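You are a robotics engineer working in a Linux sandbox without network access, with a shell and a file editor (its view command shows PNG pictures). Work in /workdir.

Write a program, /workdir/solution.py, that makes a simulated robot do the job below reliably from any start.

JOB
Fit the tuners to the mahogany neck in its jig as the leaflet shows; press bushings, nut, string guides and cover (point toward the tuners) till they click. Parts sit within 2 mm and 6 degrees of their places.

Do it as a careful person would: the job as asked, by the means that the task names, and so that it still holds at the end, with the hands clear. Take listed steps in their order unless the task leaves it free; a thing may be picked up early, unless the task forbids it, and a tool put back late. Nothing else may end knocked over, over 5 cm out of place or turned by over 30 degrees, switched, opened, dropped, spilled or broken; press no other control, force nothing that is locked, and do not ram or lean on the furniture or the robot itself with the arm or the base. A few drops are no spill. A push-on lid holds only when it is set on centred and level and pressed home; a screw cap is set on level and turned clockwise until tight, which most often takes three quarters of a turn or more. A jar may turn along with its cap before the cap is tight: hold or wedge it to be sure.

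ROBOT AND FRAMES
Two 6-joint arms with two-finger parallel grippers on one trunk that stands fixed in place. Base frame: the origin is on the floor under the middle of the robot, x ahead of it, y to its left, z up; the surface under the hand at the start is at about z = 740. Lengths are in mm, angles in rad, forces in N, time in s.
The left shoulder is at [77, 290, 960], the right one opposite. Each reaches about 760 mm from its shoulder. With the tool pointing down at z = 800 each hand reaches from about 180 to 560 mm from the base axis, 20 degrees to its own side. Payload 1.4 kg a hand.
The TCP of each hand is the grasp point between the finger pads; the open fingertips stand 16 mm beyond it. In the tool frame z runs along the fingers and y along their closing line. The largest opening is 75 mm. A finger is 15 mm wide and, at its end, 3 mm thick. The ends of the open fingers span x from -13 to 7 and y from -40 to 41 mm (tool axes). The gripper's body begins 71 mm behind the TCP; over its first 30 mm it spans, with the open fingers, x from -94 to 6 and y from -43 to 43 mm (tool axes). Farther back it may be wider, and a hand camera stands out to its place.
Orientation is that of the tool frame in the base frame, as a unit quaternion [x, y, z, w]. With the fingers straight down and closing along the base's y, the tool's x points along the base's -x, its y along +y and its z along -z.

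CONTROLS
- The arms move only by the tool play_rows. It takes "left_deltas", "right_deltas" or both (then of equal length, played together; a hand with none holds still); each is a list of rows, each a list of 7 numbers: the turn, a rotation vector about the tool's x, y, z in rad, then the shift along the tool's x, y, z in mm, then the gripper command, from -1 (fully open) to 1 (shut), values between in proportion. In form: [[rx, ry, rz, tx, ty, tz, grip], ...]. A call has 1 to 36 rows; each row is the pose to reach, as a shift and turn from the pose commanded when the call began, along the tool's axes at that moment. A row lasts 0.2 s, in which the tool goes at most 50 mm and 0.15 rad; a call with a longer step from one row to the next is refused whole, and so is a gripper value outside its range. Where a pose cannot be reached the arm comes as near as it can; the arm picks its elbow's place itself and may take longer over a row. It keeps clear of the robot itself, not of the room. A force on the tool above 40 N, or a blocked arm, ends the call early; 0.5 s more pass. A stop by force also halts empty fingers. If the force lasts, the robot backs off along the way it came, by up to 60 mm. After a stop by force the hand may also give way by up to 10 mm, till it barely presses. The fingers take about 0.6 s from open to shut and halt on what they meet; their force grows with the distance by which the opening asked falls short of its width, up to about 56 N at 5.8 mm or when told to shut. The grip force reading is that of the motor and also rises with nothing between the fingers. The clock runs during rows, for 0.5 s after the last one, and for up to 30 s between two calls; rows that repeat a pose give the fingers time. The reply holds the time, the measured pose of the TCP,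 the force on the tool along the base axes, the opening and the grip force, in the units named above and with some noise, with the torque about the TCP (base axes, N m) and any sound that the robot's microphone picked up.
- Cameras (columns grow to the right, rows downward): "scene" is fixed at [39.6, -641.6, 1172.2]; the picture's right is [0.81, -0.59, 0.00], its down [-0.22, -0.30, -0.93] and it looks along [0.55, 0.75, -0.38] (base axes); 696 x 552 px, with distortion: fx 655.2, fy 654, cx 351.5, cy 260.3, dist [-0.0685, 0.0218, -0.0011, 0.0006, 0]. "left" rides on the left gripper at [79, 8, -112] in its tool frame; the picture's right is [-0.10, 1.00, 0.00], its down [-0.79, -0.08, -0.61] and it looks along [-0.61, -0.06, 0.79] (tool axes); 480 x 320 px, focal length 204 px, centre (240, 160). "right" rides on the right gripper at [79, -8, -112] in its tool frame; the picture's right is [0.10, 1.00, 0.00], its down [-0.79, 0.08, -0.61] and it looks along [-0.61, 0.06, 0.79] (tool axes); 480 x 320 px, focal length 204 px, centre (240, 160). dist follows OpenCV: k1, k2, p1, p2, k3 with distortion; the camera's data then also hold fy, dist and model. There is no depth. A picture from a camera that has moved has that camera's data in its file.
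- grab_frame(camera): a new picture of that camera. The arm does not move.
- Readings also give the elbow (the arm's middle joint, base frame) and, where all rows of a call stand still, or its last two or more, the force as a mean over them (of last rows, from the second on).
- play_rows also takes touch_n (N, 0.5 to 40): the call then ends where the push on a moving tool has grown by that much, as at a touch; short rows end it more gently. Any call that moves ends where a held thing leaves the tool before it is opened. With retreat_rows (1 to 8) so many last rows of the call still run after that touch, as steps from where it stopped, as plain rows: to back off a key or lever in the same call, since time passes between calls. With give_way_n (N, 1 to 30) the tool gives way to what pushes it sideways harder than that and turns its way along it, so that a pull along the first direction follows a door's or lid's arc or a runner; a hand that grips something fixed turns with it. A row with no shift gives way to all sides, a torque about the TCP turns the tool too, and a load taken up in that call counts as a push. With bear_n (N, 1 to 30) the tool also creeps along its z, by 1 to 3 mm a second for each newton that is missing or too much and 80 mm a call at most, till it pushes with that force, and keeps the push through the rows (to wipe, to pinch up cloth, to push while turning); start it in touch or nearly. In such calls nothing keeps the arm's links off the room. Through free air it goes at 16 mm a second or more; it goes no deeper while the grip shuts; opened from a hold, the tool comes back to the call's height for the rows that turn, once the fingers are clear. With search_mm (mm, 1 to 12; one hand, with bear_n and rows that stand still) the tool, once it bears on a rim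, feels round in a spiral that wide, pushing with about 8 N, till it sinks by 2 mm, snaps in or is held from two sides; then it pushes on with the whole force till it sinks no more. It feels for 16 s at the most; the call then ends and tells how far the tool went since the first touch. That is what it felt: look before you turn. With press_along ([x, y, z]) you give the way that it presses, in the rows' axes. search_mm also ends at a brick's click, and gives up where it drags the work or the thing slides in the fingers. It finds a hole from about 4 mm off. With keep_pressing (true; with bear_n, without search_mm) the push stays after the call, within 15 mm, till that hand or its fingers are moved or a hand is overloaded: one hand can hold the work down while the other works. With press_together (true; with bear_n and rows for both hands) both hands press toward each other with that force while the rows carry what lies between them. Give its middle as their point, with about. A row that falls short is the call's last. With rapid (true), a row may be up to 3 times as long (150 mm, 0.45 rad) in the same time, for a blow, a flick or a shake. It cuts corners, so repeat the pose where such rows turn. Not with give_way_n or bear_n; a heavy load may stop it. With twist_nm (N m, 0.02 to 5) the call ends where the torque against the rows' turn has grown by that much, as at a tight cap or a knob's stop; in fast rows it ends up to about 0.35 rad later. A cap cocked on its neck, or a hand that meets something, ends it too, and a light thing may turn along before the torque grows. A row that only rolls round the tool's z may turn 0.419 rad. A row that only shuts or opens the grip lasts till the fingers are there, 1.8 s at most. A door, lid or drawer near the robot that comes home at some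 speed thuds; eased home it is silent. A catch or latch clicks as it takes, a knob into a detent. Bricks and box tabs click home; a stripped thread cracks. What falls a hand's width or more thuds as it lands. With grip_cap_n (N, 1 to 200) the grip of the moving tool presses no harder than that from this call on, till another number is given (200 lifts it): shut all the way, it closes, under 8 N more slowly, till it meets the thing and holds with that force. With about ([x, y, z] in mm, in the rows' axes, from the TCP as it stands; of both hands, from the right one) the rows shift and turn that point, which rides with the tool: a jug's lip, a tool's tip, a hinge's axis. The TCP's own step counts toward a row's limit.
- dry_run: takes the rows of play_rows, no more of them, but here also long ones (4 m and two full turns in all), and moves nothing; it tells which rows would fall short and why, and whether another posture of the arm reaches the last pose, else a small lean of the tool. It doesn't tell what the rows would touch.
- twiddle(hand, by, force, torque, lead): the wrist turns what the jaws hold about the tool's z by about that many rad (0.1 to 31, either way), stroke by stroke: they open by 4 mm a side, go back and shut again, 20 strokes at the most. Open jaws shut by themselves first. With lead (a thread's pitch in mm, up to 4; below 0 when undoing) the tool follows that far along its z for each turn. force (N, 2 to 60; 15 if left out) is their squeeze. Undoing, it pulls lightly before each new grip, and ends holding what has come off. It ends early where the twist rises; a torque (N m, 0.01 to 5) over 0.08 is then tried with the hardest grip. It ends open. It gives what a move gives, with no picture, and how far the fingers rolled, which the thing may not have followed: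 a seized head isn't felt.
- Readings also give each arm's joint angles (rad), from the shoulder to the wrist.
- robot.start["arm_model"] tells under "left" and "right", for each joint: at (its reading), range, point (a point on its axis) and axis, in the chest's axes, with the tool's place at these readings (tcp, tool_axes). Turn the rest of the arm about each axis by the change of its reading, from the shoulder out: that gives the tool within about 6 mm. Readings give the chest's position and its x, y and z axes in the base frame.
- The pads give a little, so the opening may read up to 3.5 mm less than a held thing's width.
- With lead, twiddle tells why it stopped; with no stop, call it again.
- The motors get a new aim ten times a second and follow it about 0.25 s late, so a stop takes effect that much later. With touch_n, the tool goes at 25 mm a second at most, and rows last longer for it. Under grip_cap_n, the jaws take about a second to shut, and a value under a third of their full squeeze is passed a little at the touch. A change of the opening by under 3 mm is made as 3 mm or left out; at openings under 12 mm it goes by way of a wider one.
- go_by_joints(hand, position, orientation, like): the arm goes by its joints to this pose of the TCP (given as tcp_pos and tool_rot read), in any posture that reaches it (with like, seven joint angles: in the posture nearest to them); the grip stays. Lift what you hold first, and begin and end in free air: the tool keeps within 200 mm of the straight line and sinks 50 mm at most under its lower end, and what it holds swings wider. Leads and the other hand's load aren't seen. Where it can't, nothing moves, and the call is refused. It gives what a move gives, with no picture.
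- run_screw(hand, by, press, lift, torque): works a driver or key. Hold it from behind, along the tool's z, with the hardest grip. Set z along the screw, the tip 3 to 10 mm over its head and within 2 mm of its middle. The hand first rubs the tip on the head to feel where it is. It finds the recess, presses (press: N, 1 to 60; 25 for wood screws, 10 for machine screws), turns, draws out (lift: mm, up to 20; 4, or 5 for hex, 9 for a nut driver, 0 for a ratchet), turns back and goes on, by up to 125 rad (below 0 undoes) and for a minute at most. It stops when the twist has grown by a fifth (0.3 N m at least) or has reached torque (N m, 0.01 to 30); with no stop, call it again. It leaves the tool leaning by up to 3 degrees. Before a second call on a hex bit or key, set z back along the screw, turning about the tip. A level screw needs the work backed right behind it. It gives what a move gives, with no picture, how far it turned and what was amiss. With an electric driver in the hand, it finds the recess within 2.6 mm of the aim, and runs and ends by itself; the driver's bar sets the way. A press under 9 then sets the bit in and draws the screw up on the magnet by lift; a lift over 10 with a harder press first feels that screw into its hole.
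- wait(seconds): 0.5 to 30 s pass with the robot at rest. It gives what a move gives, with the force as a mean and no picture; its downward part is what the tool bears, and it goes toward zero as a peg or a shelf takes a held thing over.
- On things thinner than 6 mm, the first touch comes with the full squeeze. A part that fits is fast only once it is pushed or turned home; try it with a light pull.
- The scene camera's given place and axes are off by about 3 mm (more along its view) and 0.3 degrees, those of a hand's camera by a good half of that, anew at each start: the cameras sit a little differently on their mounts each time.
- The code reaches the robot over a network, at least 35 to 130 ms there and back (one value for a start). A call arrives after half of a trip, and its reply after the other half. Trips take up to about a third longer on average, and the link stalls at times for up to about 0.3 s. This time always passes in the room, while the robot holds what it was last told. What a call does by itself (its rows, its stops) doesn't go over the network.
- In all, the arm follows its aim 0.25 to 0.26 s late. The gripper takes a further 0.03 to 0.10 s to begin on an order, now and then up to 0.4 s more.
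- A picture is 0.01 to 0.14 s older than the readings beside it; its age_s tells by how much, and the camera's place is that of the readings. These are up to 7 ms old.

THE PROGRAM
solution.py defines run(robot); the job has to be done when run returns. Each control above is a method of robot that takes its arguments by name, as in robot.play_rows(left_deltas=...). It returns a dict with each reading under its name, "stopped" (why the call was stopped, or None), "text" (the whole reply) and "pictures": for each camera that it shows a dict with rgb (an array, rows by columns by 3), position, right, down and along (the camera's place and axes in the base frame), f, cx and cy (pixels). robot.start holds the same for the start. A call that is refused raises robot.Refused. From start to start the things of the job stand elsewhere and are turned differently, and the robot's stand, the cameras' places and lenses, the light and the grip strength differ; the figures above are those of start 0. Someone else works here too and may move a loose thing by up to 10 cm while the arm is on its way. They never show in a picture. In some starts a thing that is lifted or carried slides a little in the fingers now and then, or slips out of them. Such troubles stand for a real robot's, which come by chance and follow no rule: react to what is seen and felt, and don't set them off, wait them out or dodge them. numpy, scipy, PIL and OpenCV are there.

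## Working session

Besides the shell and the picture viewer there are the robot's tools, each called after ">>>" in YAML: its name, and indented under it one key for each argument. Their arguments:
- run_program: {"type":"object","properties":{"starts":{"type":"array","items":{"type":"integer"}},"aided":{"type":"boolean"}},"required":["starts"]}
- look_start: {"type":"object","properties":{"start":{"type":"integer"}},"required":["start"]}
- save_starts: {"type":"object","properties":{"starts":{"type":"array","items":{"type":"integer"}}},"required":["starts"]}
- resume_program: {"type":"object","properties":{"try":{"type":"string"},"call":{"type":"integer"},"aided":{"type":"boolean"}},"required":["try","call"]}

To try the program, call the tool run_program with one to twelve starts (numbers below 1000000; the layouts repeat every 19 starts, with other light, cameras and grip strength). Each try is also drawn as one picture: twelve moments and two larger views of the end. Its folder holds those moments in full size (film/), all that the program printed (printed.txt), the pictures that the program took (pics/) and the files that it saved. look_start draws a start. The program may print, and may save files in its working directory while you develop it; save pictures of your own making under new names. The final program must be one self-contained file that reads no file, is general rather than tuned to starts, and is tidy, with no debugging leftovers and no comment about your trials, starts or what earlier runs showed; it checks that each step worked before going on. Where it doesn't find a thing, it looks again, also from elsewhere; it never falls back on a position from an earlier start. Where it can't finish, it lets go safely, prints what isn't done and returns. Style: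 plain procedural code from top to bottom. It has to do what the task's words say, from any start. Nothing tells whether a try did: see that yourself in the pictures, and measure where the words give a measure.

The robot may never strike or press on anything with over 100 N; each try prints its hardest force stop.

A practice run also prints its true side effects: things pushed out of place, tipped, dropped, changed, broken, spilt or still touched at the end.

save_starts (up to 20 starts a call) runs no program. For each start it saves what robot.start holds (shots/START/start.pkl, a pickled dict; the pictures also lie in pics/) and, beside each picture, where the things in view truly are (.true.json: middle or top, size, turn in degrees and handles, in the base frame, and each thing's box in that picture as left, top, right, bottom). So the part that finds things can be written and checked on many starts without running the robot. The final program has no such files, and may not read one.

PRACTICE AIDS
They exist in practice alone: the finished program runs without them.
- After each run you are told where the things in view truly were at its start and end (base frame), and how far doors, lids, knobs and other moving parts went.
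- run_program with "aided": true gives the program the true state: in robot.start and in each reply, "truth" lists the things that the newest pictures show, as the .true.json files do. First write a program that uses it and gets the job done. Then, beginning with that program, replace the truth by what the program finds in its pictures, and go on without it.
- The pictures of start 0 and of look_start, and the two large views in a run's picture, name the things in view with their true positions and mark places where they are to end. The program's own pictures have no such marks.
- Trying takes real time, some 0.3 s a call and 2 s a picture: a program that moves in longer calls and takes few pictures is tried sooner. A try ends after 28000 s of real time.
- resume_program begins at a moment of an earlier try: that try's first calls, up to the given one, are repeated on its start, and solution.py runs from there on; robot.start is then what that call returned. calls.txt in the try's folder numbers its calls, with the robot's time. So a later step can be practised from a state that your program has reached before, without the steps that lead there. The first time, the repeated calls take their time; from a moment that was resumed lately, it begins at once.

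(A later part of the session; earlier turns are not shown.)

View /workdir/v/a.png

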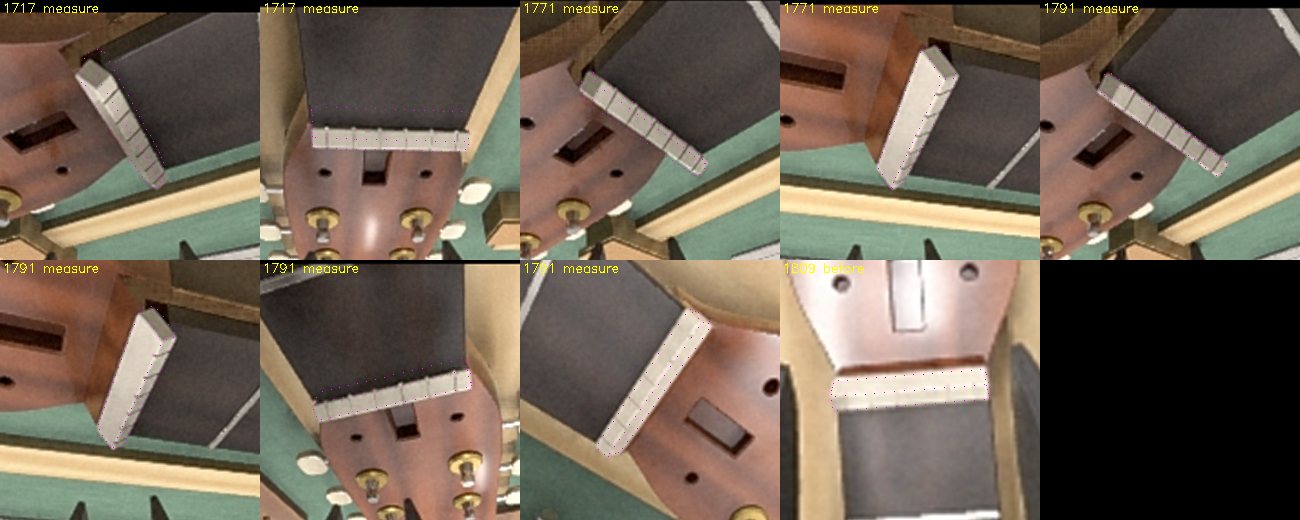

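```bash
cd /workdir && cat > t43.py <<'E'
from lib import *
for r in sorted(glob.glob('runs/06[049]_*')):
    r=r[5:];L=open(f'runs/{r}/log.txt').read().split('\n');out=[]
    import re
    sl=[(int(l.split()[0]),l) for l in L if ' slide ' in l]
    if not sl: continue
    groups=[]
    for k in range(0,len(sl),3):
        n,l=sl[k+2] if k+2<len(sl) else sl[-1];m=re.search(r'landed=(\S+) off=\[([^\]]*)\]',l);o=[float(x) for x in m[2].split()]
        nxt=sl[k+3][0] if k+3<len(sl) else 1e9
        out.append('(%s|%.1f %.1f %.1f)'%(m[1][:3],*o))
        if nxt-n>25:
            after=[l for l in L if l and n<int(l.split()[0])<min(nxt,n+110) and re.search('measure|snap|setback',l)]
            out.append('=>'+','.join('M'+re.search(r' t(\d+)',l)[1] if 'measure' in l else 'snap' if 'snap' in l else 'SB' for l in after[:4]))
    print(r[:3],r[9:],' '.join(out if len(out)<9 else out[:3]+['..%d..'%len(out)]+out[-4:]))
E
python t43.py; grep -n "def part_grips" -A75 src/g_plan.py | cut -d- -f2- | grep -v '^$' | head -80
```

```text
060 2 (2.7|-0.2 -0.0 0.8) =>M1,snap,SB,M8
060 3 (2.5|1.5 -2.0 2.4) (2.8|2.9 -1.5 2.0) (2.6|0.7 -2.4 1.6) (2.5|1.7 -2.1 1.9) (3.5|0.2 -0.1 1.6) =>M2,snap,M1,snap
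060 6 (0.8|1.1 -1.2 0.1) =>M2,snap,M1,snap
060 8 (2.1|1.5 -1.8 2.0) (2.5|0.5 -0.9 1.9) (2.5|1.6 -1.9 1.8) ..19.. (1.7|0.8 -1.4 1.3) (1.6|2.4 -1.9 1.1) (1.8|0.6 0.5 -0.0) =>M1,snap
064 0 (3.1|1.0 -2.2 2.5) (3.7|1.2 -1.3 2.9) (4.6|1.8 -1.8 2.6) =>M4,snap
064 1 (3.2|2.1 0.6 0.9) =>M6,snap
064 17 (1.9|0.7 -0.8 0.2) =>M8,snap
064 2 (2.9|-0.2 -0.7 2.0) (2.1|0.1 -1.1 1.8) (1.9|-0.6 -0.4 2.0) ..17.. (2.8|0.1 -1.4 2.5) (2.7|-1.1 -1.3 2.3) (2.6|-2.0 1.7 1.2) =>M0,snap,SB
064 4 (2.2|1.0 -2.1 1.7) (2.0|1.6 -2.5 2.2) (2.6|1.0 -1.9 1.4) =>M0,snap
064 5 (3.0|0.3 0.8 -0.2) =>M1,snap
064 7 (2.7|0.4 0.9 1.2) =>M3,snap,M1,snap
069 10 (0.3|0.4 -0.8 -0.3) =>M4,snap
069 11 (3.2|2.3 -2.1 2.7) (1.2|0.4 1.4 -0.2) =>M3,snap
069 12 (3.8|1.9 -1.8 3.4) (3.1|0.8 -2.0 1.6) =>M6,M25,M30,SB
069 14 (3.2|1.1 -0.1 2.9) (2.3|-0.2 -2.3 1.7) (2.7|-0.7 -0.1 2.1) ..21.. (2.6|3.7 -0.9 2.0) (2.2|3.1 -2.8 1.7) (3.5|0.9 1.3 1.5) =>M3,snap,M1,snap
069 16 (2.8|-0.5 -2.9 1.7) (4.8|1.2 -2.1 1.7) =>M9,snap
069 18 (2.8|0.0 -0.6 1.7) (3.4|2.6 -2.4 2.4) (3.3|1.4 -1.4 2.8) ..10.. (3.4|2.0 -2.1 2.5) (2.7|2.0 -1.9 2.4) (3.6|0.1 -0.3 2.0) =>M7,snap
069 4 (1.1|0.8 -1.2 0.9) (2.5|-0.3 -0.7 0.8) =>M2,snap,M1,snap
069 9 (2.7|3.0 -3.0 1.3) =>M0,snap,SB,M11
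57:def part_grips():
    around = np.outer(np.arange(0, 360, 15) * DEG, Z)
    along_x, along_y, along_z = around[6::12], around[::12], np.outer([-90 * DEG, 90 * DEG], X)
    post = [((0, 0, 27), around, 5.8, (7,))]
    holds = {"far tuner": post, "near tuner": post,
             "bushing": [((0, 0, 6.9), around, 14.1, (1.3, 2.2, 3, 3.8, 5)), ((0, 0, 1.8), around, 9.1, (1.4, 2.0, 2.5))],
             "guide": [((0, 0, 14.1), around, 11.0, (2.2, 3, 3.8, 5, 7)), ((0, 0, 7.4), around, 7.0, (1.4, 2.2, 3.2))],
             "nut": [*(((0, 0, z), along_x, 43.0, (1.2, 1.8, 2.6, 3.6, 5)) for z in (2, 4.75, 7.5)),
                     *(((0, 0, z), along_y, 4.5, (1.4, 2.2, 3)) for z in (1.5, 8)), ((0, 0, 4.75), along_z, 9.5, (1.0, 1.6))],
             "cover": [((0, -0.7, 7.5), along_y, 36.1, (1, 2.2, 3, 3.8)), ((0, 7.3, 7.5), along_x, 20.8, (1, 2.2, 3, 3.8)),
                       ((0, -4.7, 7.5), along_x, 18.0, (1, 2.2, 3)), ((0, 0, 2.2), along_y, 21.3, (1.4, 2.2, 3))]}
    post_end = [((0, 0, 33), around, 5.8, (4,))]
    makeshifts = {"far tuner": post_end, "near tuner": post_end,
                  "cover": [((0.32 * skew, -0.8, 7.5), np.outer([-skew, 180 - skew], Z) * DEG, 37.2, (1.6, 3, 4.5)) for skew in (-15, -8, 8, 15)]}
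    return {kind: grip_choices(kind, holds[kind], makeshifts.get(kind, [])) for kind in holds}
def map_obstacles(ignored=None):
    """Heights of the bench and of all parts but one, widened a little and a lot."""
    map_ground()
    heights = S.ground.copy()
    for part in S.parts:
        if part is not ignored:
            points = apply(part.frame, S.shapes[part.kind].skin[:, :3])
            cells = np.clip((points[:, :2] - MAP_CORNER + 0.5).astype(int), 0, np.subtract(MAP_SIZE, 1))
            np.maximum.at(heights, tuple(cells.T), points[:, 2])
    x, y = np.arange(MAP_SIZE[0]) + MAP_CORNER[0], np.arange(MAP_SIZE[1]) + MAP_CORNER[1]
    leaflet = TABLE + np.outer(np.clip(2.4 * (x - 205), 0, 300), y > -105)
    heights = np.maximum(heights, leaflet).astype(np.float32)
    S.obstacles = [cv2.dilate(heights, cv2.getStructuringElement(cv2.MORPH_ELLIPSE, (size, size))) for size in (3, 7, 13)]
def clash_cost(tools, openings, obstacles=None, stroke=OPENING):
    """How close the gripper comes to things in these poses, as it shuts by a stroke; infinite where it would touch them."""
    def gap(points, heights):
        world = apply(tools.astype(np.float32), points.astype(np.float32))
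        return (world[..., 2] - ground_at(world, heights)).min(-1)
    def both(finger):
        points = finger + np.reshape(openings, (-1, 1, 1)) * Y / 2
        return np.concatenate([points, points * [1, -1, 1]], 1)
    tight, wide, wider = obstacles or S.obstacles
    pad = LOWER_FINGER[(LOWER_FINGER[:, 1] == 0) & (LOWER_FINGER[:, 2] > 8)] - stroke * Y / 2
    tips, near = gap(both(np.vstack([LOWER_FINGER, pad])), tight), gap(both(LOWER_FINGER), wide)
    rest = np.minimum(gap(both(UPPER_FINGER), wider), gap(BODY_POINTS, wider) - 3)
    cost = 0.5 * np.maximum(1.8 - tips, 0) ** 2 + np.clip(0.5 - near, 0, 2) + 0.04 * np.maximum(8 - rest, 0) ** 2
    return np.where((tips > 0.3) & (rest > 1.5), cost, np.inf)
def tilt_cost(tools):
    """A penalty for tool poses that lean; infinite where they lean too far."""
    lean, roll = np.arccos(np.clip(-tools[:, 2, 2], -1, 1)), abs(tools[:, 2, 1])
    return np.where((lean < 61 * DEG) & (roll < 0.72), 2.2 * lean**2 + 3 * roll**2, np.inf)
def pose_cost(hand, tools, openings, stroke=OPENING):
    """How poorly these tool poses suit the arm and the room round them."""
    costs, openings = tilt_cost(tools), np.broadcast_to(openings, len(tools))
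    chosen = np.nonzero(costs < np.inf)[0]
    down = tools[chosen]
    costs[chosen] += reach_cost(hand, down) + 0.3 * np.minimum(reach_cost(hand, shifted(down, 30 * Z)), 10)
    costs[chosen] += np.maximum(*(body_cost(hand, shifted(down, lift * Z), openings[chosen]) for lift in (-3, 20)))
    chosen = np.nonzero(costs < np.inf)[0]
    costs[chosen] += clash_cost(tools[chosen], openings[chosen], stroke=stroke)
    for refused in S.arm[hand].refused:
        apart = length((tools[chosen] - refused)[:, :3] / [0.7, 0.7, 0.7, 70])
        costs[chosen] += 6 * np.exp(-np.sum(apart**2, 1))
    return costs
def fitting_cost(hand, tools, openings):
    """How poorly these tool poses suit the fitting of a part, on which the camera should look well down."""
    dip = np.arcsin(-tools[:, 2, :3] @ unit(12 * Z - S.arm[hand].mount[:3, 3]))
    return pose_cost(hand, tools, openings) + (np.maximum(30 - dip / DEG, 0) / 14) ** 2 + (np.maximum(15 - dip / DEG, 0) / 4.5) ** 2
```

```bash
cd /workdir && wc -l src/*.py
```

```text
   231 src/a_base.py
   135 src/b_views.py
   203 src/c_bench.py
   478 src/d_parts.py
   340 src/e_motion.py
   157 src/f_survey.py
   308 src/g_plan.py
   432 src/h_handle.py
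    47 src/i_job.py
   182 src/j_neck.py
   129 src/k_fit.py
   117 src/z_run.py
  2759 total
```

```bash
cd /workdir && cat src/k_fit.py
```

```text
# ---------------------------------------------------------------- the push fits

def note_neck_in_place():
    """Drops the landmarks that the neck now hides, and takes the tuners to stand in its holes."""
    S.marks = S.marks[(S.marks[:, 16] != list(BODY_STATE).index("jig")) | (S.marks[:, 2] <= 760)]
    for part in S.parts:
        if part.fitted:
            x, y = min(POSTS, key=lambda post: length(part.frame[:2, 3] - on_neck(*post, 0)[:2, 3]))
            part.frame[:2, 3] = on_neck(x, y, 0)[:2, 3]
    S.clicks = 0


def on_neck(x, y, z):
    return S.body["neck"] @ pose(position=(x, y, z))


# For each push fit: how far above home the part first meets its place, how far above home it is let go
# (0 if it is pressed home while held), the height of the face to press on, and the fingers' opening for that.
FITS = {"bushing": Record(rim=18.2, release=4.5, face=9.0, opening=9.0),
        "nut": Record(rim=5.7, release=1.2, face=9.5, opening=0.0),
        "cover": Record(rim=6.1, release=2.2, face=8.9, opening=0.0),
        "guide": Record(rim=6.4, release=0.0, face=15.7, opening=0.0)}
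RIDGE = 2.9  # so far above home the nut stands on the ridge before its slot
FORCES = (14, 20, 25, 29, 33)


def press_home(part):
    """Presses on a part that stands in its place, with the hand turned otherwise than in earlier attempts."""
    fit, local = FITS[part.kind], inverse(S.body["neck"]) @ part.frame
    map_obstacles(part)
    tools, tips = pressing_poses((part.frame @ [0, 0, fit.face, 1])[:3], (0, *range(10, 41, 5)))
    costs = {hand: pose_cost(hand, tools, fit.opening, 0) - 0.5 * (hand == S.active) for hand in HANDS}
    for hand, tool in part.failed:
        costs[hand] += 1.5 * np.exp(-(length(tools[:, :3, 0] - tool[:3, 0]) / 0.6) ** 2)
    hand = min(HANDS, key=lambda each: costs[each].min())
    tool, edge = tools[costs[hand].argmin()], tips[costs[hand].argmin()]
    part.failed.append((hand, tool))
    note("pressplan", hand=hand, cost=costs[hand].min(), yaw=costs[hand].argmin() // 8 * 10, pitch=costs[hand].argmin() % 8 * 5 + 5)
    S.arm[hand].grip = 1 - 25 / 37.5
    travel(hand, shifted(tool, 24 * Z))
    set_fingers(hand, fit.opening)
    settle(hand, shifted(tool, 12 * Z), 1.5, 2, 3, edge, pace=5)
    look(hand)
    tool = shifted(tool, (S.body["neck"] @ local - part.frame)[:3, 3])
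    for _ in range(3):
        settle(hand, shifted(tool, 3.5 * Z), 0.7, 1.5, 4, edge)
        settle(hand, tool, 0, 0, 1, edge)
        if length(miss_of(hand, tool, edge)[:2]) < 1.1:
            break
    note("touch", part=part, miss=miss_of(hand, tool, edge))
    press(hand, edge, FORCES)
    glide(hand, shifted(tool, 22 * Z), 6)
    set_fingers(hand, 25)
    jolt()


def jolt():
    """Allows that a press has shifted the neck and the jig a little."""
    for name in ("neck", "jig"):
        disturb(name, [0, 0, 0.001, 0.4, 0.4, 0], 240 * Y)


def slide_into_slot(hand, goal):
    """Lands the held nut on the ridge and slides it against the end of the fingerboard, where it drops into its slot."""
    along = S.body["neck"][:3, 1]
    for tap in range(12):
        aim = twisted(goal, np.r_[0, 0, 0.5 * DEG * np.sqrt(tap) * np.sin(2.4 * tap), 0, 0, 0])
        if tap and tap % 4 == 0:
            bring(hand, shifted(goal, (RIDGE + 9) * Z - 2.3 * along), 2, 2, 2)
            see_held(hand)
        bring(hand, shifted(aim, (RIDGE + 2) * Z - 2.3 * along), 0.8, 1.0, 4)
        landed = bear_down(hand, shifted(aim, -2.3 * along), RIDGE - 3.5)[2]
        for push, drop in ((1, 1), (1.5, 3), (0.3, 3)):
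            off = bear_down(hand, shifted(aim, push * along), landed - drop)
            note("slide", landed=landed, off=off + push * along, swing=twist_between(goal, tool_pose(hand) @ S.arm[hand].held.frame)[:3] / DEG)
        if off[2] < min(landed - 1.2, RIDGE - 0.3) or off[2] < RIDGE - 2.2 or S.clicks > 0:
            return
    raise Setback("the nut won't go into its slot")


def insert(kind, place):
    """Brings a loose part to its place on the neck and lets it go there, pressed home if the grip allows."""
    fit = FITS[kind]
    hand = fetch(kind, shifted(on_neck(*place), fit.release * Z))
    goal = hold_over(hand, equal_goals(kind, shifted(on_neck(*place), fit.release * Z)), fit.rim - fit.release + 7)
    goal = pose(goal[:3, :3], on_neck(*place)[:3, 3])
    if kind == "nut":
        slide_into_slot(hand, goal)
        bring(hand, shifted(goal, fit.release * Z), 1.2, 1.2, 4)
    else:
        lower_into(hand, goal, fit.rim, fit.release)
    if not fit.release and S.clicks < 1:
        note("inhand", part=Record(kind=kind, frame=tool_pose(hand) @ S.arm[hand].held.frame))
        press_held(hand, FORCES)
    jolt()
    return let_go(hand)


def fit_part(kind, place):
    """Puts a part in its place on the neck and presses it until it clicks.

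    A part that has clicked is fast in the neck and is not touched again.
    """
    if S.clicks < 1:
        part = found_in_place(kind, on_neck(*place), 3.5) or insert(kind, place)
    for attempt in range(6):
        if S.clicks < 1 and attempt % 2 == 0 and not confirm(part, on_neck(*place), 3.0, 2.2, -1.5, 4.5, 13 * DEG):
            if attempt or part.lodged:
                raise Setback(f"the {kind} doesn't sit in its place")
            part.frame = pose(part.frame[:3, :3], on_neck(*place)[:3, 3] + Z)
        if S.clicks < 1:
            part.fitted = False
            press_home(part)
    if S.clicks < 1:
        part.lodged, part.failed = True, []
        raise Setback(f"the {kind} doesn't click")
    part = enter(kind, on_neck(*place))
    part.fitted = True
    drop_covered_marks(part)
    S.clicks = 0


def drop_covered_marks(part):
    """Drops the neck's landmarks under a fitted part."""
    hull = apply(inverse(S.body["neck"]) @ part.frame, S.shapes[part.kind].hull)[:, :2]
    covered = np.all((S.marks[:, :2] > hull.min(0) - 1.5) & (S.marks[:, :2] < hull.max(0) + 1.5), 1)
    S.marks = S.marks[~(covered & (S.marks[:, 16] == list(BODY_STATE).index("neck")))]
```

```bash
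cd /workdir && cat src/h_handle.py
```

```text
# ---------------------------------------------------------------- looking closely

def landmarks_in(cameras):
    """Roughly how many landmarks each of these cameras would have near by in its picture."""
    frames = np.array([S.body[name] for name in BODY_STATE])[S.marks[::6, 16].astype(int)]
    local = apply(inverse(cameras), apply(frames, S.marks[::6, None, :3])[:, 0])
    x, y, depth = np.moveaxis(local, -1, 0)
    return np.sum((abs(x) < 1.1 * depth) & (y > -0.75 * depth) & (y < 0.2 * depth) & (depth < 300), 1)


def close_views(spot, radius, count=2, earlier=()):
    """Looks at a spot from near by, each time from another side; gives these views along with the earlier ones."""
    def likeness(sight):
        return 3 * np.exp(-(length(sights - sight) / 0.55) ** 2)

    choices = np.array([(yaw, pitch, roll, distance) for yaw in range(-160, 161, 20) for pitch in (-40, -25, -10, 8, 22, 34, 46)
                        for roll in (0, -40, 40) for distance in (115, 135, 160, 190, 230) if distance > 3.5 * radius])
    yaws, pitches, rolls, distances = choices.T * [[DEG], [DEG], [DEG], [1]]
    rotations = np.array([pointing_down(*angles) for angles in zip(yaws, pitches, rolls)])
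    sights = rotations @ [-np.sin(0.24), 0, np.cos(0.24)]
    line = spot - sights[:, None] * np.arange(12, 90, 3.0)[:, None]
    over_shelf = spot + S.origin + sights * (SHELF[2] - spot[2]) / sights[:, 2:]
    common = (4 * np.any(ground_at(line) > line[..., 2] - 3, 1) + np.clip((SHELF[:2] + radius + 20 - abs(over_shelf[:, :2])).min(1) / 2, 0, 20)
              + distances / 50 + 2 * abs(pitches - 0.4) + 3 * abs(rolls) + 10 * np.maximum(sights[:, 2] + 0.65, 0))
    common += sum(likeness(unit(spot - view.camera[:3, 3])) for view in earlier)
    tools, costs = {}, {}
    for hand in HANDS:
        tools[hand] = pose(rotations, spot - sights * distances[:, None] - rotations @ S.arm[hand].mount[:3, 3])
        costs[hand] = common + 0.4 * reach_cost(hand, tools[hand])
        chosen, width = costs[hand] < np.inf, S.arm[hand].width
        near = tools[hand][chosen]
        costs[hand][chosen] += (body_cost(hand, near, width, 10) + clash_cost(shifted(near, -14 * Z), width)
                                + 3 * np.exp(-landmarks_in(near @ S.arm[hand].mount) / 10))
    views = []
    for _ in range(count + 3):
        hand = min(HANDS, key=lambda each: costs[each].min() - 1.0 * (each == S.active))
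        k = costs[hand].argmin()
        if len(views) == count or costs[hand][k] == np.inf:
            break
        for each in HANDS:
            costs[each] += likeness(sights[k])
        costs[hand][k] = np.inf
        if can_reach(hand, [tools[hand][k]]):
            travel(hand, tools[hand][k], np.inf)
            views.append(look(hand))
    if not views:
        raise Setback("no camera gets near")
    return [*earlier, *views]


def inspect(part):
    """Replaces a loose part by what close views show there; gives the nearest such part, or None."""
    map_obstacles()
    model, spot = S.shapes[part.kind], middle_of(part)
    part.tries += 1
    area = [(spot[k] - model.radius - 8, spot[k] + model.radius + 8) for k in (0, 1)]
    S.parts = [each for each in S.parts if each is not part and not (is_doubtful(each) and lies_within(each, area))]
    views = []
    for _ in range(1 if is_doubtful(part) and part.tries == 1 else 2):
        views = close_views(apply(part.frame, model.hull).mean(0), model.radius, 2, views)
        found = [each for each in find_parts(views, area, S.parts) if each.colour + 4 * each.edges > 1.5 - 0.06 * S.setbacks]
        if found:
            break
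    S.parts += found
    note("inspect", views=views, part=part, found=found)
    seen = min(found, key=lambda each: length(middle_of(each) - spot) + 15 * (each.kind != part.kind), default=None)
    if seen:
        seen.tries, seen.failed = part.tries, part.failed
        if seen.kind == "nut":
            find_nut_top(seen, views)
        if not S.shapes[seen.kind].spins:
            seen.frame = upright_spin(seen.frame)
    return seen


def find_loose(kind, near):
    """Inspects the parts that look like this kind until one proves to be so, and searches the bench when none is left."""
    def rank(part):
        glint = is_doubtful(part) and any(each.fitted and distance_to(each, middle_of(part)) < 25 for each in S.parts)
        return (length(middle_of(part) - near) + 300 * part.tries + 500 * is_doubtful(part) + 2000 * (part.kind != kind)
                + 3000 * glint - 1e4 * part.lodged)

    searched = False
    for _ in range(20):
        alike = [part for part in S.parts if not part.fitted and S.shapes[part.kind].colour == S.shapes[kind].colour
                 and (part.kind == kind or not (part.tries or part.lodged))]
        if not alike and searched:
            break
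        if not alike:
            search_bench()
            searched = True
            continue
        part = min(alike, key=rank)
        seen = part if part.lodged else inspect(part)
        if seen and seen.kind == kind:
            return seen
        if not seen and part.kind == kind and rank(part) < 3000:
            search_round(middle_of(part))
    raise Setback(f"no loose {kind} is in sight")


def refit(kind, views, frame, modes, steps=np.zeros((0, 6))):
    """Fits a part near an expected pose, starting from that pose and from these twists of it.

    The modes are the twists by which the pose may be off.
    """
    model = S.shapes[kind]
    prior, hub = inverse(modes.T @ modes), apply(frame, np.array([model.weight], float))[0]
    twists = np.vstack([np.zeros(6), steps])
    frames = refine(model, views, np.array([twisted(frame, twist, hub) for twist in twists]), prior, twists, False, (2.0, 1.4, 1.0, 0.8))
    score, colour, edges = appraise(model, views, frames)
    k = np.argmax(score - 0.012 * abs(score.max()) * np.sqrt(np.sum(twists @ prior * twists, 1)))
    return Record(kind=kind, frame=frames[k], score=score[k], colour=colour[k], edges=edges[k])


def star(*sizes):
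    """Twists of these sizes along each of the six axes, either way."""
    steps = np.vstack([np.diag(size) for size in sizes])
    return np.vstack([steps, -steps])[np.tile(steps.any(1), 2)]


def is_there(seen):
    return seen.colour + 2 * seen.edges > 0.45 and seen.edges > 0.12 and seen.colour > -0.15


def measure(kind, goal, rise, count):
    """How a part sits that should be at a goal, or up to so far above it; None if it isn't to be seen there."""
    model = S.shapes[kind]
    map_obstacles()
    views = close_views(apply(goal, model.hull).mean(0), model.radius, count)
    steps = np.vstack([star([0.2, 0.2, 0, 1.5, 1.5, 0]) + np.r_[np.zeros(5), lift] for lift in np.arange(0, rise + 1, 3)])
    seen = refit(kind, views, goal, np.diag([0.1, 0.1, 0.1, 2, 2, 3]), steps)
    note("measure", views=views, part=seen, off=twist_between(goal, seen.frame))
    return seen.frame if is_there(seen) and seen.edges > 0.21 and seen.colour + 2 * seen.edges > 0.85 else None


def slot_signs(frame, view):
    """How much darker a nut in this pose is where its string slots would be than between them; negative if no darker."""
    sight = unit(apply(inverse(frame), view.camera[None, :3, 3])[0] - [0, 0, 9.5])
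    bands = [(np.linspace((0, -1.7, 9.5), (0, 1.7, 9.5), 8), sight[2]),
             (np.linspace((0, 2.25, 8.1), (0, 2.25, 9.9), 8) * [1, np.sign(sight[1]), 1], abs(sight[1]))]
    places = np.linspace(-1, 1, 5)[:, None, None] + np.arange(-17.5, 18, 3.5)[:, None] + np.linspace(-0.6, 0.6, 5)
    signs = 0.0
    for band, facing in bands:
        pixels = project(view.camera, (band + places[..., None, None] * X) @ frame[:3, :3].T + frame[:3, 3])[0]
        if facing > 0.2 and not sample(view.mask, pixels, cv2.INTER_NEAREST).any():
            light = sample(view.rgb.mean(2), pixels, cv2.INTER_CUBIC)
            light = light.mean(3).min(2) / light.max()
            signs += facing * (np.mean(light[:, 1::2] - (light[:, :-1:2] + light[:, 2::2]) / 2, 1).max() - 0.05)
    return signs


def find_nut_top(nut, views):
    """Settles which long edge of the nut is its top, with more views if these leave it in doubt."""
    flipped = nut.frame @ pose(turn(np.pi * X), 9.5 * Z)
    lead = sum(slot_signs(nut.frame, view) - slot_signs(flipped, view) for view in views)
    note("slots", lead=lead)
    if abs(lead) < 0.12:
        lead = sum(slot_signs(nut.frame, view) - slot_signs(flipped, view) for view in close_views(middle_of(nut), 22, 4, views))
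        note("slots", lead=lead)
    if lead < 0:
        nut.frame = flipped


# ---------------------------------------------------------------- picking up and setting down

def approach_of(tool):
    """The way up that keeps a part between the open fingers."""
    return unit(Z - tool[:3, 1] * tool[2, 1])


def squeezed(kind, frame, grip):
    """A part's pose in the tool frame once the pads have lined it up as the grip intends."""
    closing = grip[:3, 1]
    wanted = frame[:3, :3].T @ Y
    closing = unit(wanted * [1, 1, 0]) if kind not in ("nut", "cover") else closing
    centre = apply(frame, grip[None, :3, 3] + 12 * grip[:3, 2])[0]
    frame = twisted(frame, np.r_[np.cross(frame[:3, :3] @ closing, Y), 0, 0, 0], centre)
    return shifted(frame, Y * (inverse(grip)[1, 3] - frame[1, 3]))


def feasible_move(part, goal, detour):
    """The best move for a part among those that the robot says it can make, or None."""
    map_obstacles(part)
    for _ in range(12):
        move = plan_move(part, goal, detour)
        if move.cost == np.inf:
            break
        tool = part.frame @ move.grip
        part.failed.append((move.hand, tool))
        set_fingers(move.hand, move.width + OPENING)
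        if can_reach(move.hand, [shifted(tool, 25 * approach_of(tool)), tool]):
            return move
    return None


def drag(part):
    """Bears lightly on a part that the fingers can't get round, and drags it into the open."""
    for _ in range(8):
        cost, hand, tool, tip, way = plan_drag(part)
        if cost < np.inf and set_fingers(hand, 0) and can_reach(hand, [shifted(tool, 20 * Z), tool, shifted(tool, way)]):
            break
    else:
        raise Setback(f"no arm gets at the {part.kind}")
    note("drag", cost=cost, hand=hand, way=way, part=part)
    travel(hand, shifted(tool, 20 * Z))
    look(hand)
    for height in (10, 4, 0):
        settle(hand, shifted(tool, height * Z), 1.2, 1.2, 3, tip)
    bear(hand, -3.0)
    glide(hand, shifted(tool_pose(hand), way + 4 * unit(way)), 3)
    bear(hand, 0.0)
    glide(hand, shifted(tool, way + 25 * Z), 8)
    set_fingers(hand, 25)
    part.frame, part.failed = shifted(part.frame, way - 3 * unit(way)), []


def pick(part, move, goal):
    hand, arm = move.hand, S.arm[move.hand]
    tool = part.frame @ move.grip
    way, height = approach_of(tool), 28 if part.kind.endswith("tuner") or part.lodged else 17
    travel(hand, shifted(tool, (height + 4) * way))
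    settle(hand, shifted(tool, height * way), 2.5, 3, 2, pace=6)
    view = look(hand)
    seen = refit(part.kind, [view], part.frame, np.diag([0.01, 0.01, 0.02, 1, 1, 0.1]), star([0, 0, 0, 2, 2, 0]))
    note("before", view=view, part=seen, change=twist_between(part.frame, seen.frame))
    part.lodged = False
    if not is_there(seen):
        raise Setback(f"the {part.kind} isn't where it was")
    tool = seen.frame @ move.grip
    settle(hand, shifted(tool, (height - 7) * way), 1.5, 3, 3, pace=5)
    for _ in range(3):
        settle(hand, shifted(tool, 4 * way), 1.3, 2, 3, pace=5)
        if settle(hand, tool, 1.7, 0.8, 3):
            break
    set_fingers(hand, 0)
    reached = tool_pose(hand)
    note("shut", miss=twist_between(tool, reached), width=arm.width)
    frame = squeezed(part.kind, inverse(reached) @ seen.frame, move.grip)
    arm.held = Record(kind=part.kind, frame=frame, width=move.width, source=reached, goal=goal)
    check_grip(hand)
    S.parts.remove(part)
    glide(hand, shifted(reached, 25 * way), 8)


def see_held(hand):
    """Corrects where the held part sits in the fingers: it mostly creeps a little, and now and then it slides."""
    view, held, tool = look(hand), S.arm[hand].held, tool_pose(hand)
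    frame = tool @ held.frame
    hub, (x, y, z) = apply(frame, np.array([S.shapes[held.kind].weight], float))[0], tool[:3, :3].T
    swing = np.r_[y, np.cross(y, hub - tool[:3, 3] - 12 * z)]
    spin = np.r_[frame[:3, 2], np.cross(frame[:3, 2], hub - frame[:3, 3])] * held.kind.endswith("tuner")
    modes = np.array([swing, spin, np.r_[0, 0, 0, x], np.r_[0, 0, 0, z]])
    crept, slid = (refit(held.kind, [view], frame, np.vstack([modes * sizes, np.diag([0.008] * 3 + [0.25] * 3)]),
                         np.vstack([modes * sizes * share for share in (-1.5, -0.7, 0.7, 1.5)]))
                   for sizes in np.array([[0.012, 0.06, 0.8, 0.8], [0.2, 0.15, 3, 3]])[..., None])
    plausible = held.kind == "nut" and crept.edges > 0.4  # a nut's shaded side hardly shows, so a wrong pose may fit better
    seen = slid if slid.edges > max(crept.edges + 0.15, 0.36) and slid.score > crept.score and not plausible else crept
    note("held", view=view, part=seen, change=twist_between(frame, seen.frame), slid=seen is slid, other=(round(crept.edges, 2), round(slid.edges, 2)))
    if seen.edges > 0.27 and is_there(seen):
        held.frame = inverse(tool) @ seen.frame
        if seen is slid and seen.frame[:3, 2] @ frame[:3, 2] < np.cos(5 * DEG):
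            raise Setback(f"the {held.kind} has slid in the fingers")


def hover(hand, frame, height):
    """Brings the held part so high over a pose, and looks how it sits in the fingers."""
    tool = frame @ inverse(S.arm[hand].held.frame)
    travel(hand, shifted(tool, (height + 6) * Z))
    settle(hand, shifted(tool, height * Z), 2, 2, 2, pace=6)
    see_held(hand)


def hold_over(hand, goals, height):
    """Brings the held part over the handiest of these goals, and gives that goal."""
    held = S.arm[hand].held
    map_obstacles()
    tools = goals @ inverse(held.frame)
    costs = np.min([fitting_cost(hand, shifted(tools, lift * Z), held.width + OPENING) + 2 * lift for lift in (0.5, 1.5, 3)], 0)
    for k in np.argsort(costs)[:4]:
        if costs[k] < np.inf and can_reach(hand, [shifted(tools[k], height * Z), tools[k]]):
            hover(hand, goals[k], height)
            return goals[k]
    raise Setback(f"the {held.kind} can't be brought to its place in this grip")


def bring(hand, frame, across, along, tries):
    """Nudges the held part to a pose, minding its foot most; gives how far the foot is then off."""
    held = S.arm[hand].held
    tool, foot = frame @ inverse(held.frame), held.frame[:3, 3]
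    settle(hand, tool, across, along, tries, foot, lever=S.shapes[held.kind].lever)
    return -miss_of(hand, tool, foot)


def bear_down(hand, frame, height):
    """Nudges the held part once toward this height over a pose; gives how far from that pose its foot then is."""
    return bring(hand, shifted(frame, height * Z), 0, 0, 1) + height * Z


def press_held(hand, forces):
    held = S.arm[hand].held
    press(hand, (held.frame @ [0, 0, FITS[held.kind].face / 2, 1])[:3], forces)


def lower_into(hand, goal, rim, floor):
    """Lowers the held part into a recess, from its rim down to a floor, both so far above a goal.

    As long as it lands on the rim, it is lifted and tried where the recess is then likeliest to be,
    given that the camera tells least about distances along its line of sight.
    """
    sight = unit(goal[:3, 3] - (tool_pose(hand) @ S.arm[hand].mount)[:3, 3])
    strays = np.mgrid[-7:7.1:0.25, -7:7.1:0.25, :1].reshape(3, -1).T
    odds = (2 + length(strays - 0.5 * sight * [1, 1, 0]) ** 2 - 0.8 * (strays @ sight - 0.5 * sight[:2] @ sight[:2]) ** 2) ** -2
    kind, landings, depth = S.arm[hand].held.kind, [rim - 0.4], min(3.2, 0.55 * (rim - floor))
    for tap in range(21):
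        stray, level = strays[odds.argmax()], np.clip(np.median(landings) + 0.4, rim, rim + 1.5)
        aim = twisted(goal, np.r_[0, 0, 0.5 * DEG * np.sqrt(tap) * np.sin(1.7 * tap), stray])
        if tap and tap % 7 == 0:
            bring(hand, shifted(goal, (rim + 7) * Z), 2, 2, 2)
            see_held(hand)
        over = bring(hand, shifted(aim, (level + 1.8) * Z), 0.7, 1.0, 4) + (level + 1.8) * Z
        off = over if over[2] < level - depth else bear_down(hand, aim, level - 5)
        if off[2] > level + 0.4:
            off = bear_down(hand, aim, level - 5)
        note("tap", aim=stray, over=over, off=off)
        there = shifted(aim, off * [1, 1, 0])
        if off[2] < level - 1.2:
            off[2] = bear_down(hand, there, max(level - 6, floor - 1))[2]
            note("sink", z=off[2])
        if kind == "guide" and level - depth <= off[2] < np.median(landings) - 1.5 and S.clicks < 1:
            press_held(hand, FORCES[:2])
        if S.clicks > 0:
            return
        if off[2] < level - depth:
            beside_post = kind == "bushing" and length((there - goal)[:2, 3]) > 4.5
            if not beside_post:
                bring(hand, shifted(there, floor * Z), 3, 0.8, 3)
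                return
            bring(hand, shifted(there, (level + 2) * Z), 3, 1.5, 2)
        landings.append(max(off[2], rim - 1.5))
        for touched in [stray, *np.linspace(stray + over, stray + off, 3) * [1, 1, 0]]:
            odds *= 1 - 0.27 * np.exp(-(length(strays - touched) / 1.1) ** 2)
    raise Setback(f"the {kind} won't go into its place")


def let_go(hand):
    """Opens the fingers a little and lifts them clear."""
    arm, tool = S.arm[hand], tool_pose(hand)
    held, arm.held = arm.held, None
    S.parts.append(new_part(held.kind, tool @ held.frame, edges=1.0))
    set_fingers(hand, max(held.width + OPENING, 13))
    glide(hand, shifted(tool, 30 * approach_of(tool)), 6)
    return S.parts[-1]


def set_aside(hand):
    """Sets the held part down where it can be gripped afresh, or else where it was taken from."""
    held = S.arm[hand].held
    map_obstacles()
    finishing = {each: finishing_costs(each, held.kind, held.goal) for each in HANDS}
    for _ in range(4):
        _, tool, cost = staging(hand, held.kind, inverse(held.frame)[None], np.array([held.width + OPENING]), np.zeros(1), held.goal, finishing)
        if cost < np.inf and can_reach(hand, [shifted(tool, 12 * Z), tool]):
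            frame = tool @ held.frame
            break
    else:
        frame = held.source @ held.frame
        frame = shifted(frame, np.clip(resting_lift(S.shapes[held.kind], frame), 0, 3) * Z)
    hover(hand, frame, 12)
    bring(hand, shifted(frame, 4 * Z), 2, 1.5, 2)
    bring(hand, shifted(frame, -0.3 * Z), 2.5, 0.8, 2)
    note("aside", off=twist_between(frame, tool_pose(hand) @ held.frame), part=Record(kind=held.kind, frame=frame))
    return let_go(hand)


def fetch(kind, goal):
    """Gets a loose part of this kind into a hand, in a grip that serves to bring it to the goal."""
    part = find_loose(kind, goal[:3, 3])
    for detour in (3.5, 5, 7, 10, 14, 20):
        move, stuck = feasible_move(part, goal, detour), part.lodged
        note("plan", move=move)
        if move is None and stuck:
            part.lodged = False
            raise Setback(f"the {kind} is stuck where no arm gets at it")
        if move is None:
            drag(part)
        else:
            pick(part, move, goal)
            if move.direct and not stuck:
                return move.hand
            part = set_aside(move.hand)
        S.missed_at, part = middle_of(part), inspect(part)
        if part is None or part.kind != kind:
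            raise Setback(f"the {kind} isn't where it was put")
        S.missed_at = None
    raise Setback(f"the {kind} won't come to hand")


def sits_well(frame, goal, round_part, across, low, high, lean):
    """Whether a pose is so near a goal: sideways, in height and in its turn."""
    off = twist_between(goal, frame)
    return length(off[3:5]) < across and low < off[5] < high and length(off[:2]) < lean and (round_part or abs(off[2]) < lean)


def enter(kind, frame):
    """Lists a part at this pose, in the stead of whatever was thought to be there."""
    part = new_part(kind, frame, edges=1.0)
    S.parts = [each for each in S.parts if (each.fitted and each.kind != kind) or not overlap(part, each)] + [part]
    return part


def found_in_place(kind, goal, rise):
    """After a setback: the part that has come to stand at a goal all the same, or None."""
    if not S.setbacks or any(part.lodged for part in S.parts):
        return None
    frame = measure(kind, goal, rise, 2)
    if frame is None or not sits_well(frame, goal, not S.shapes[kind].spins, 2.5, -2, rise, 9 * DEG):
        return None
    return enter(kind, frame)


def confirm(part, goal, rise, *limits):
    """Looks whether a part is in its place, and once more if it doesn't seem so; if not, it counts as loose again."""
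    for count, reach in ((2, rise), (4, 14 if part.kind == "bushing" else rise + 3)):
        frame = measure(part.kind, goal, reach, count)
        part.fitted = frame is not None and sits_well(frame, goal, not S.shapes[part.kind].spins, *limits)
        part.frame, part.lodged = part.frame if frame is None else frame, frame is not None and not part.fitted
        if part.fitted:
            break
    return part.fitted
```

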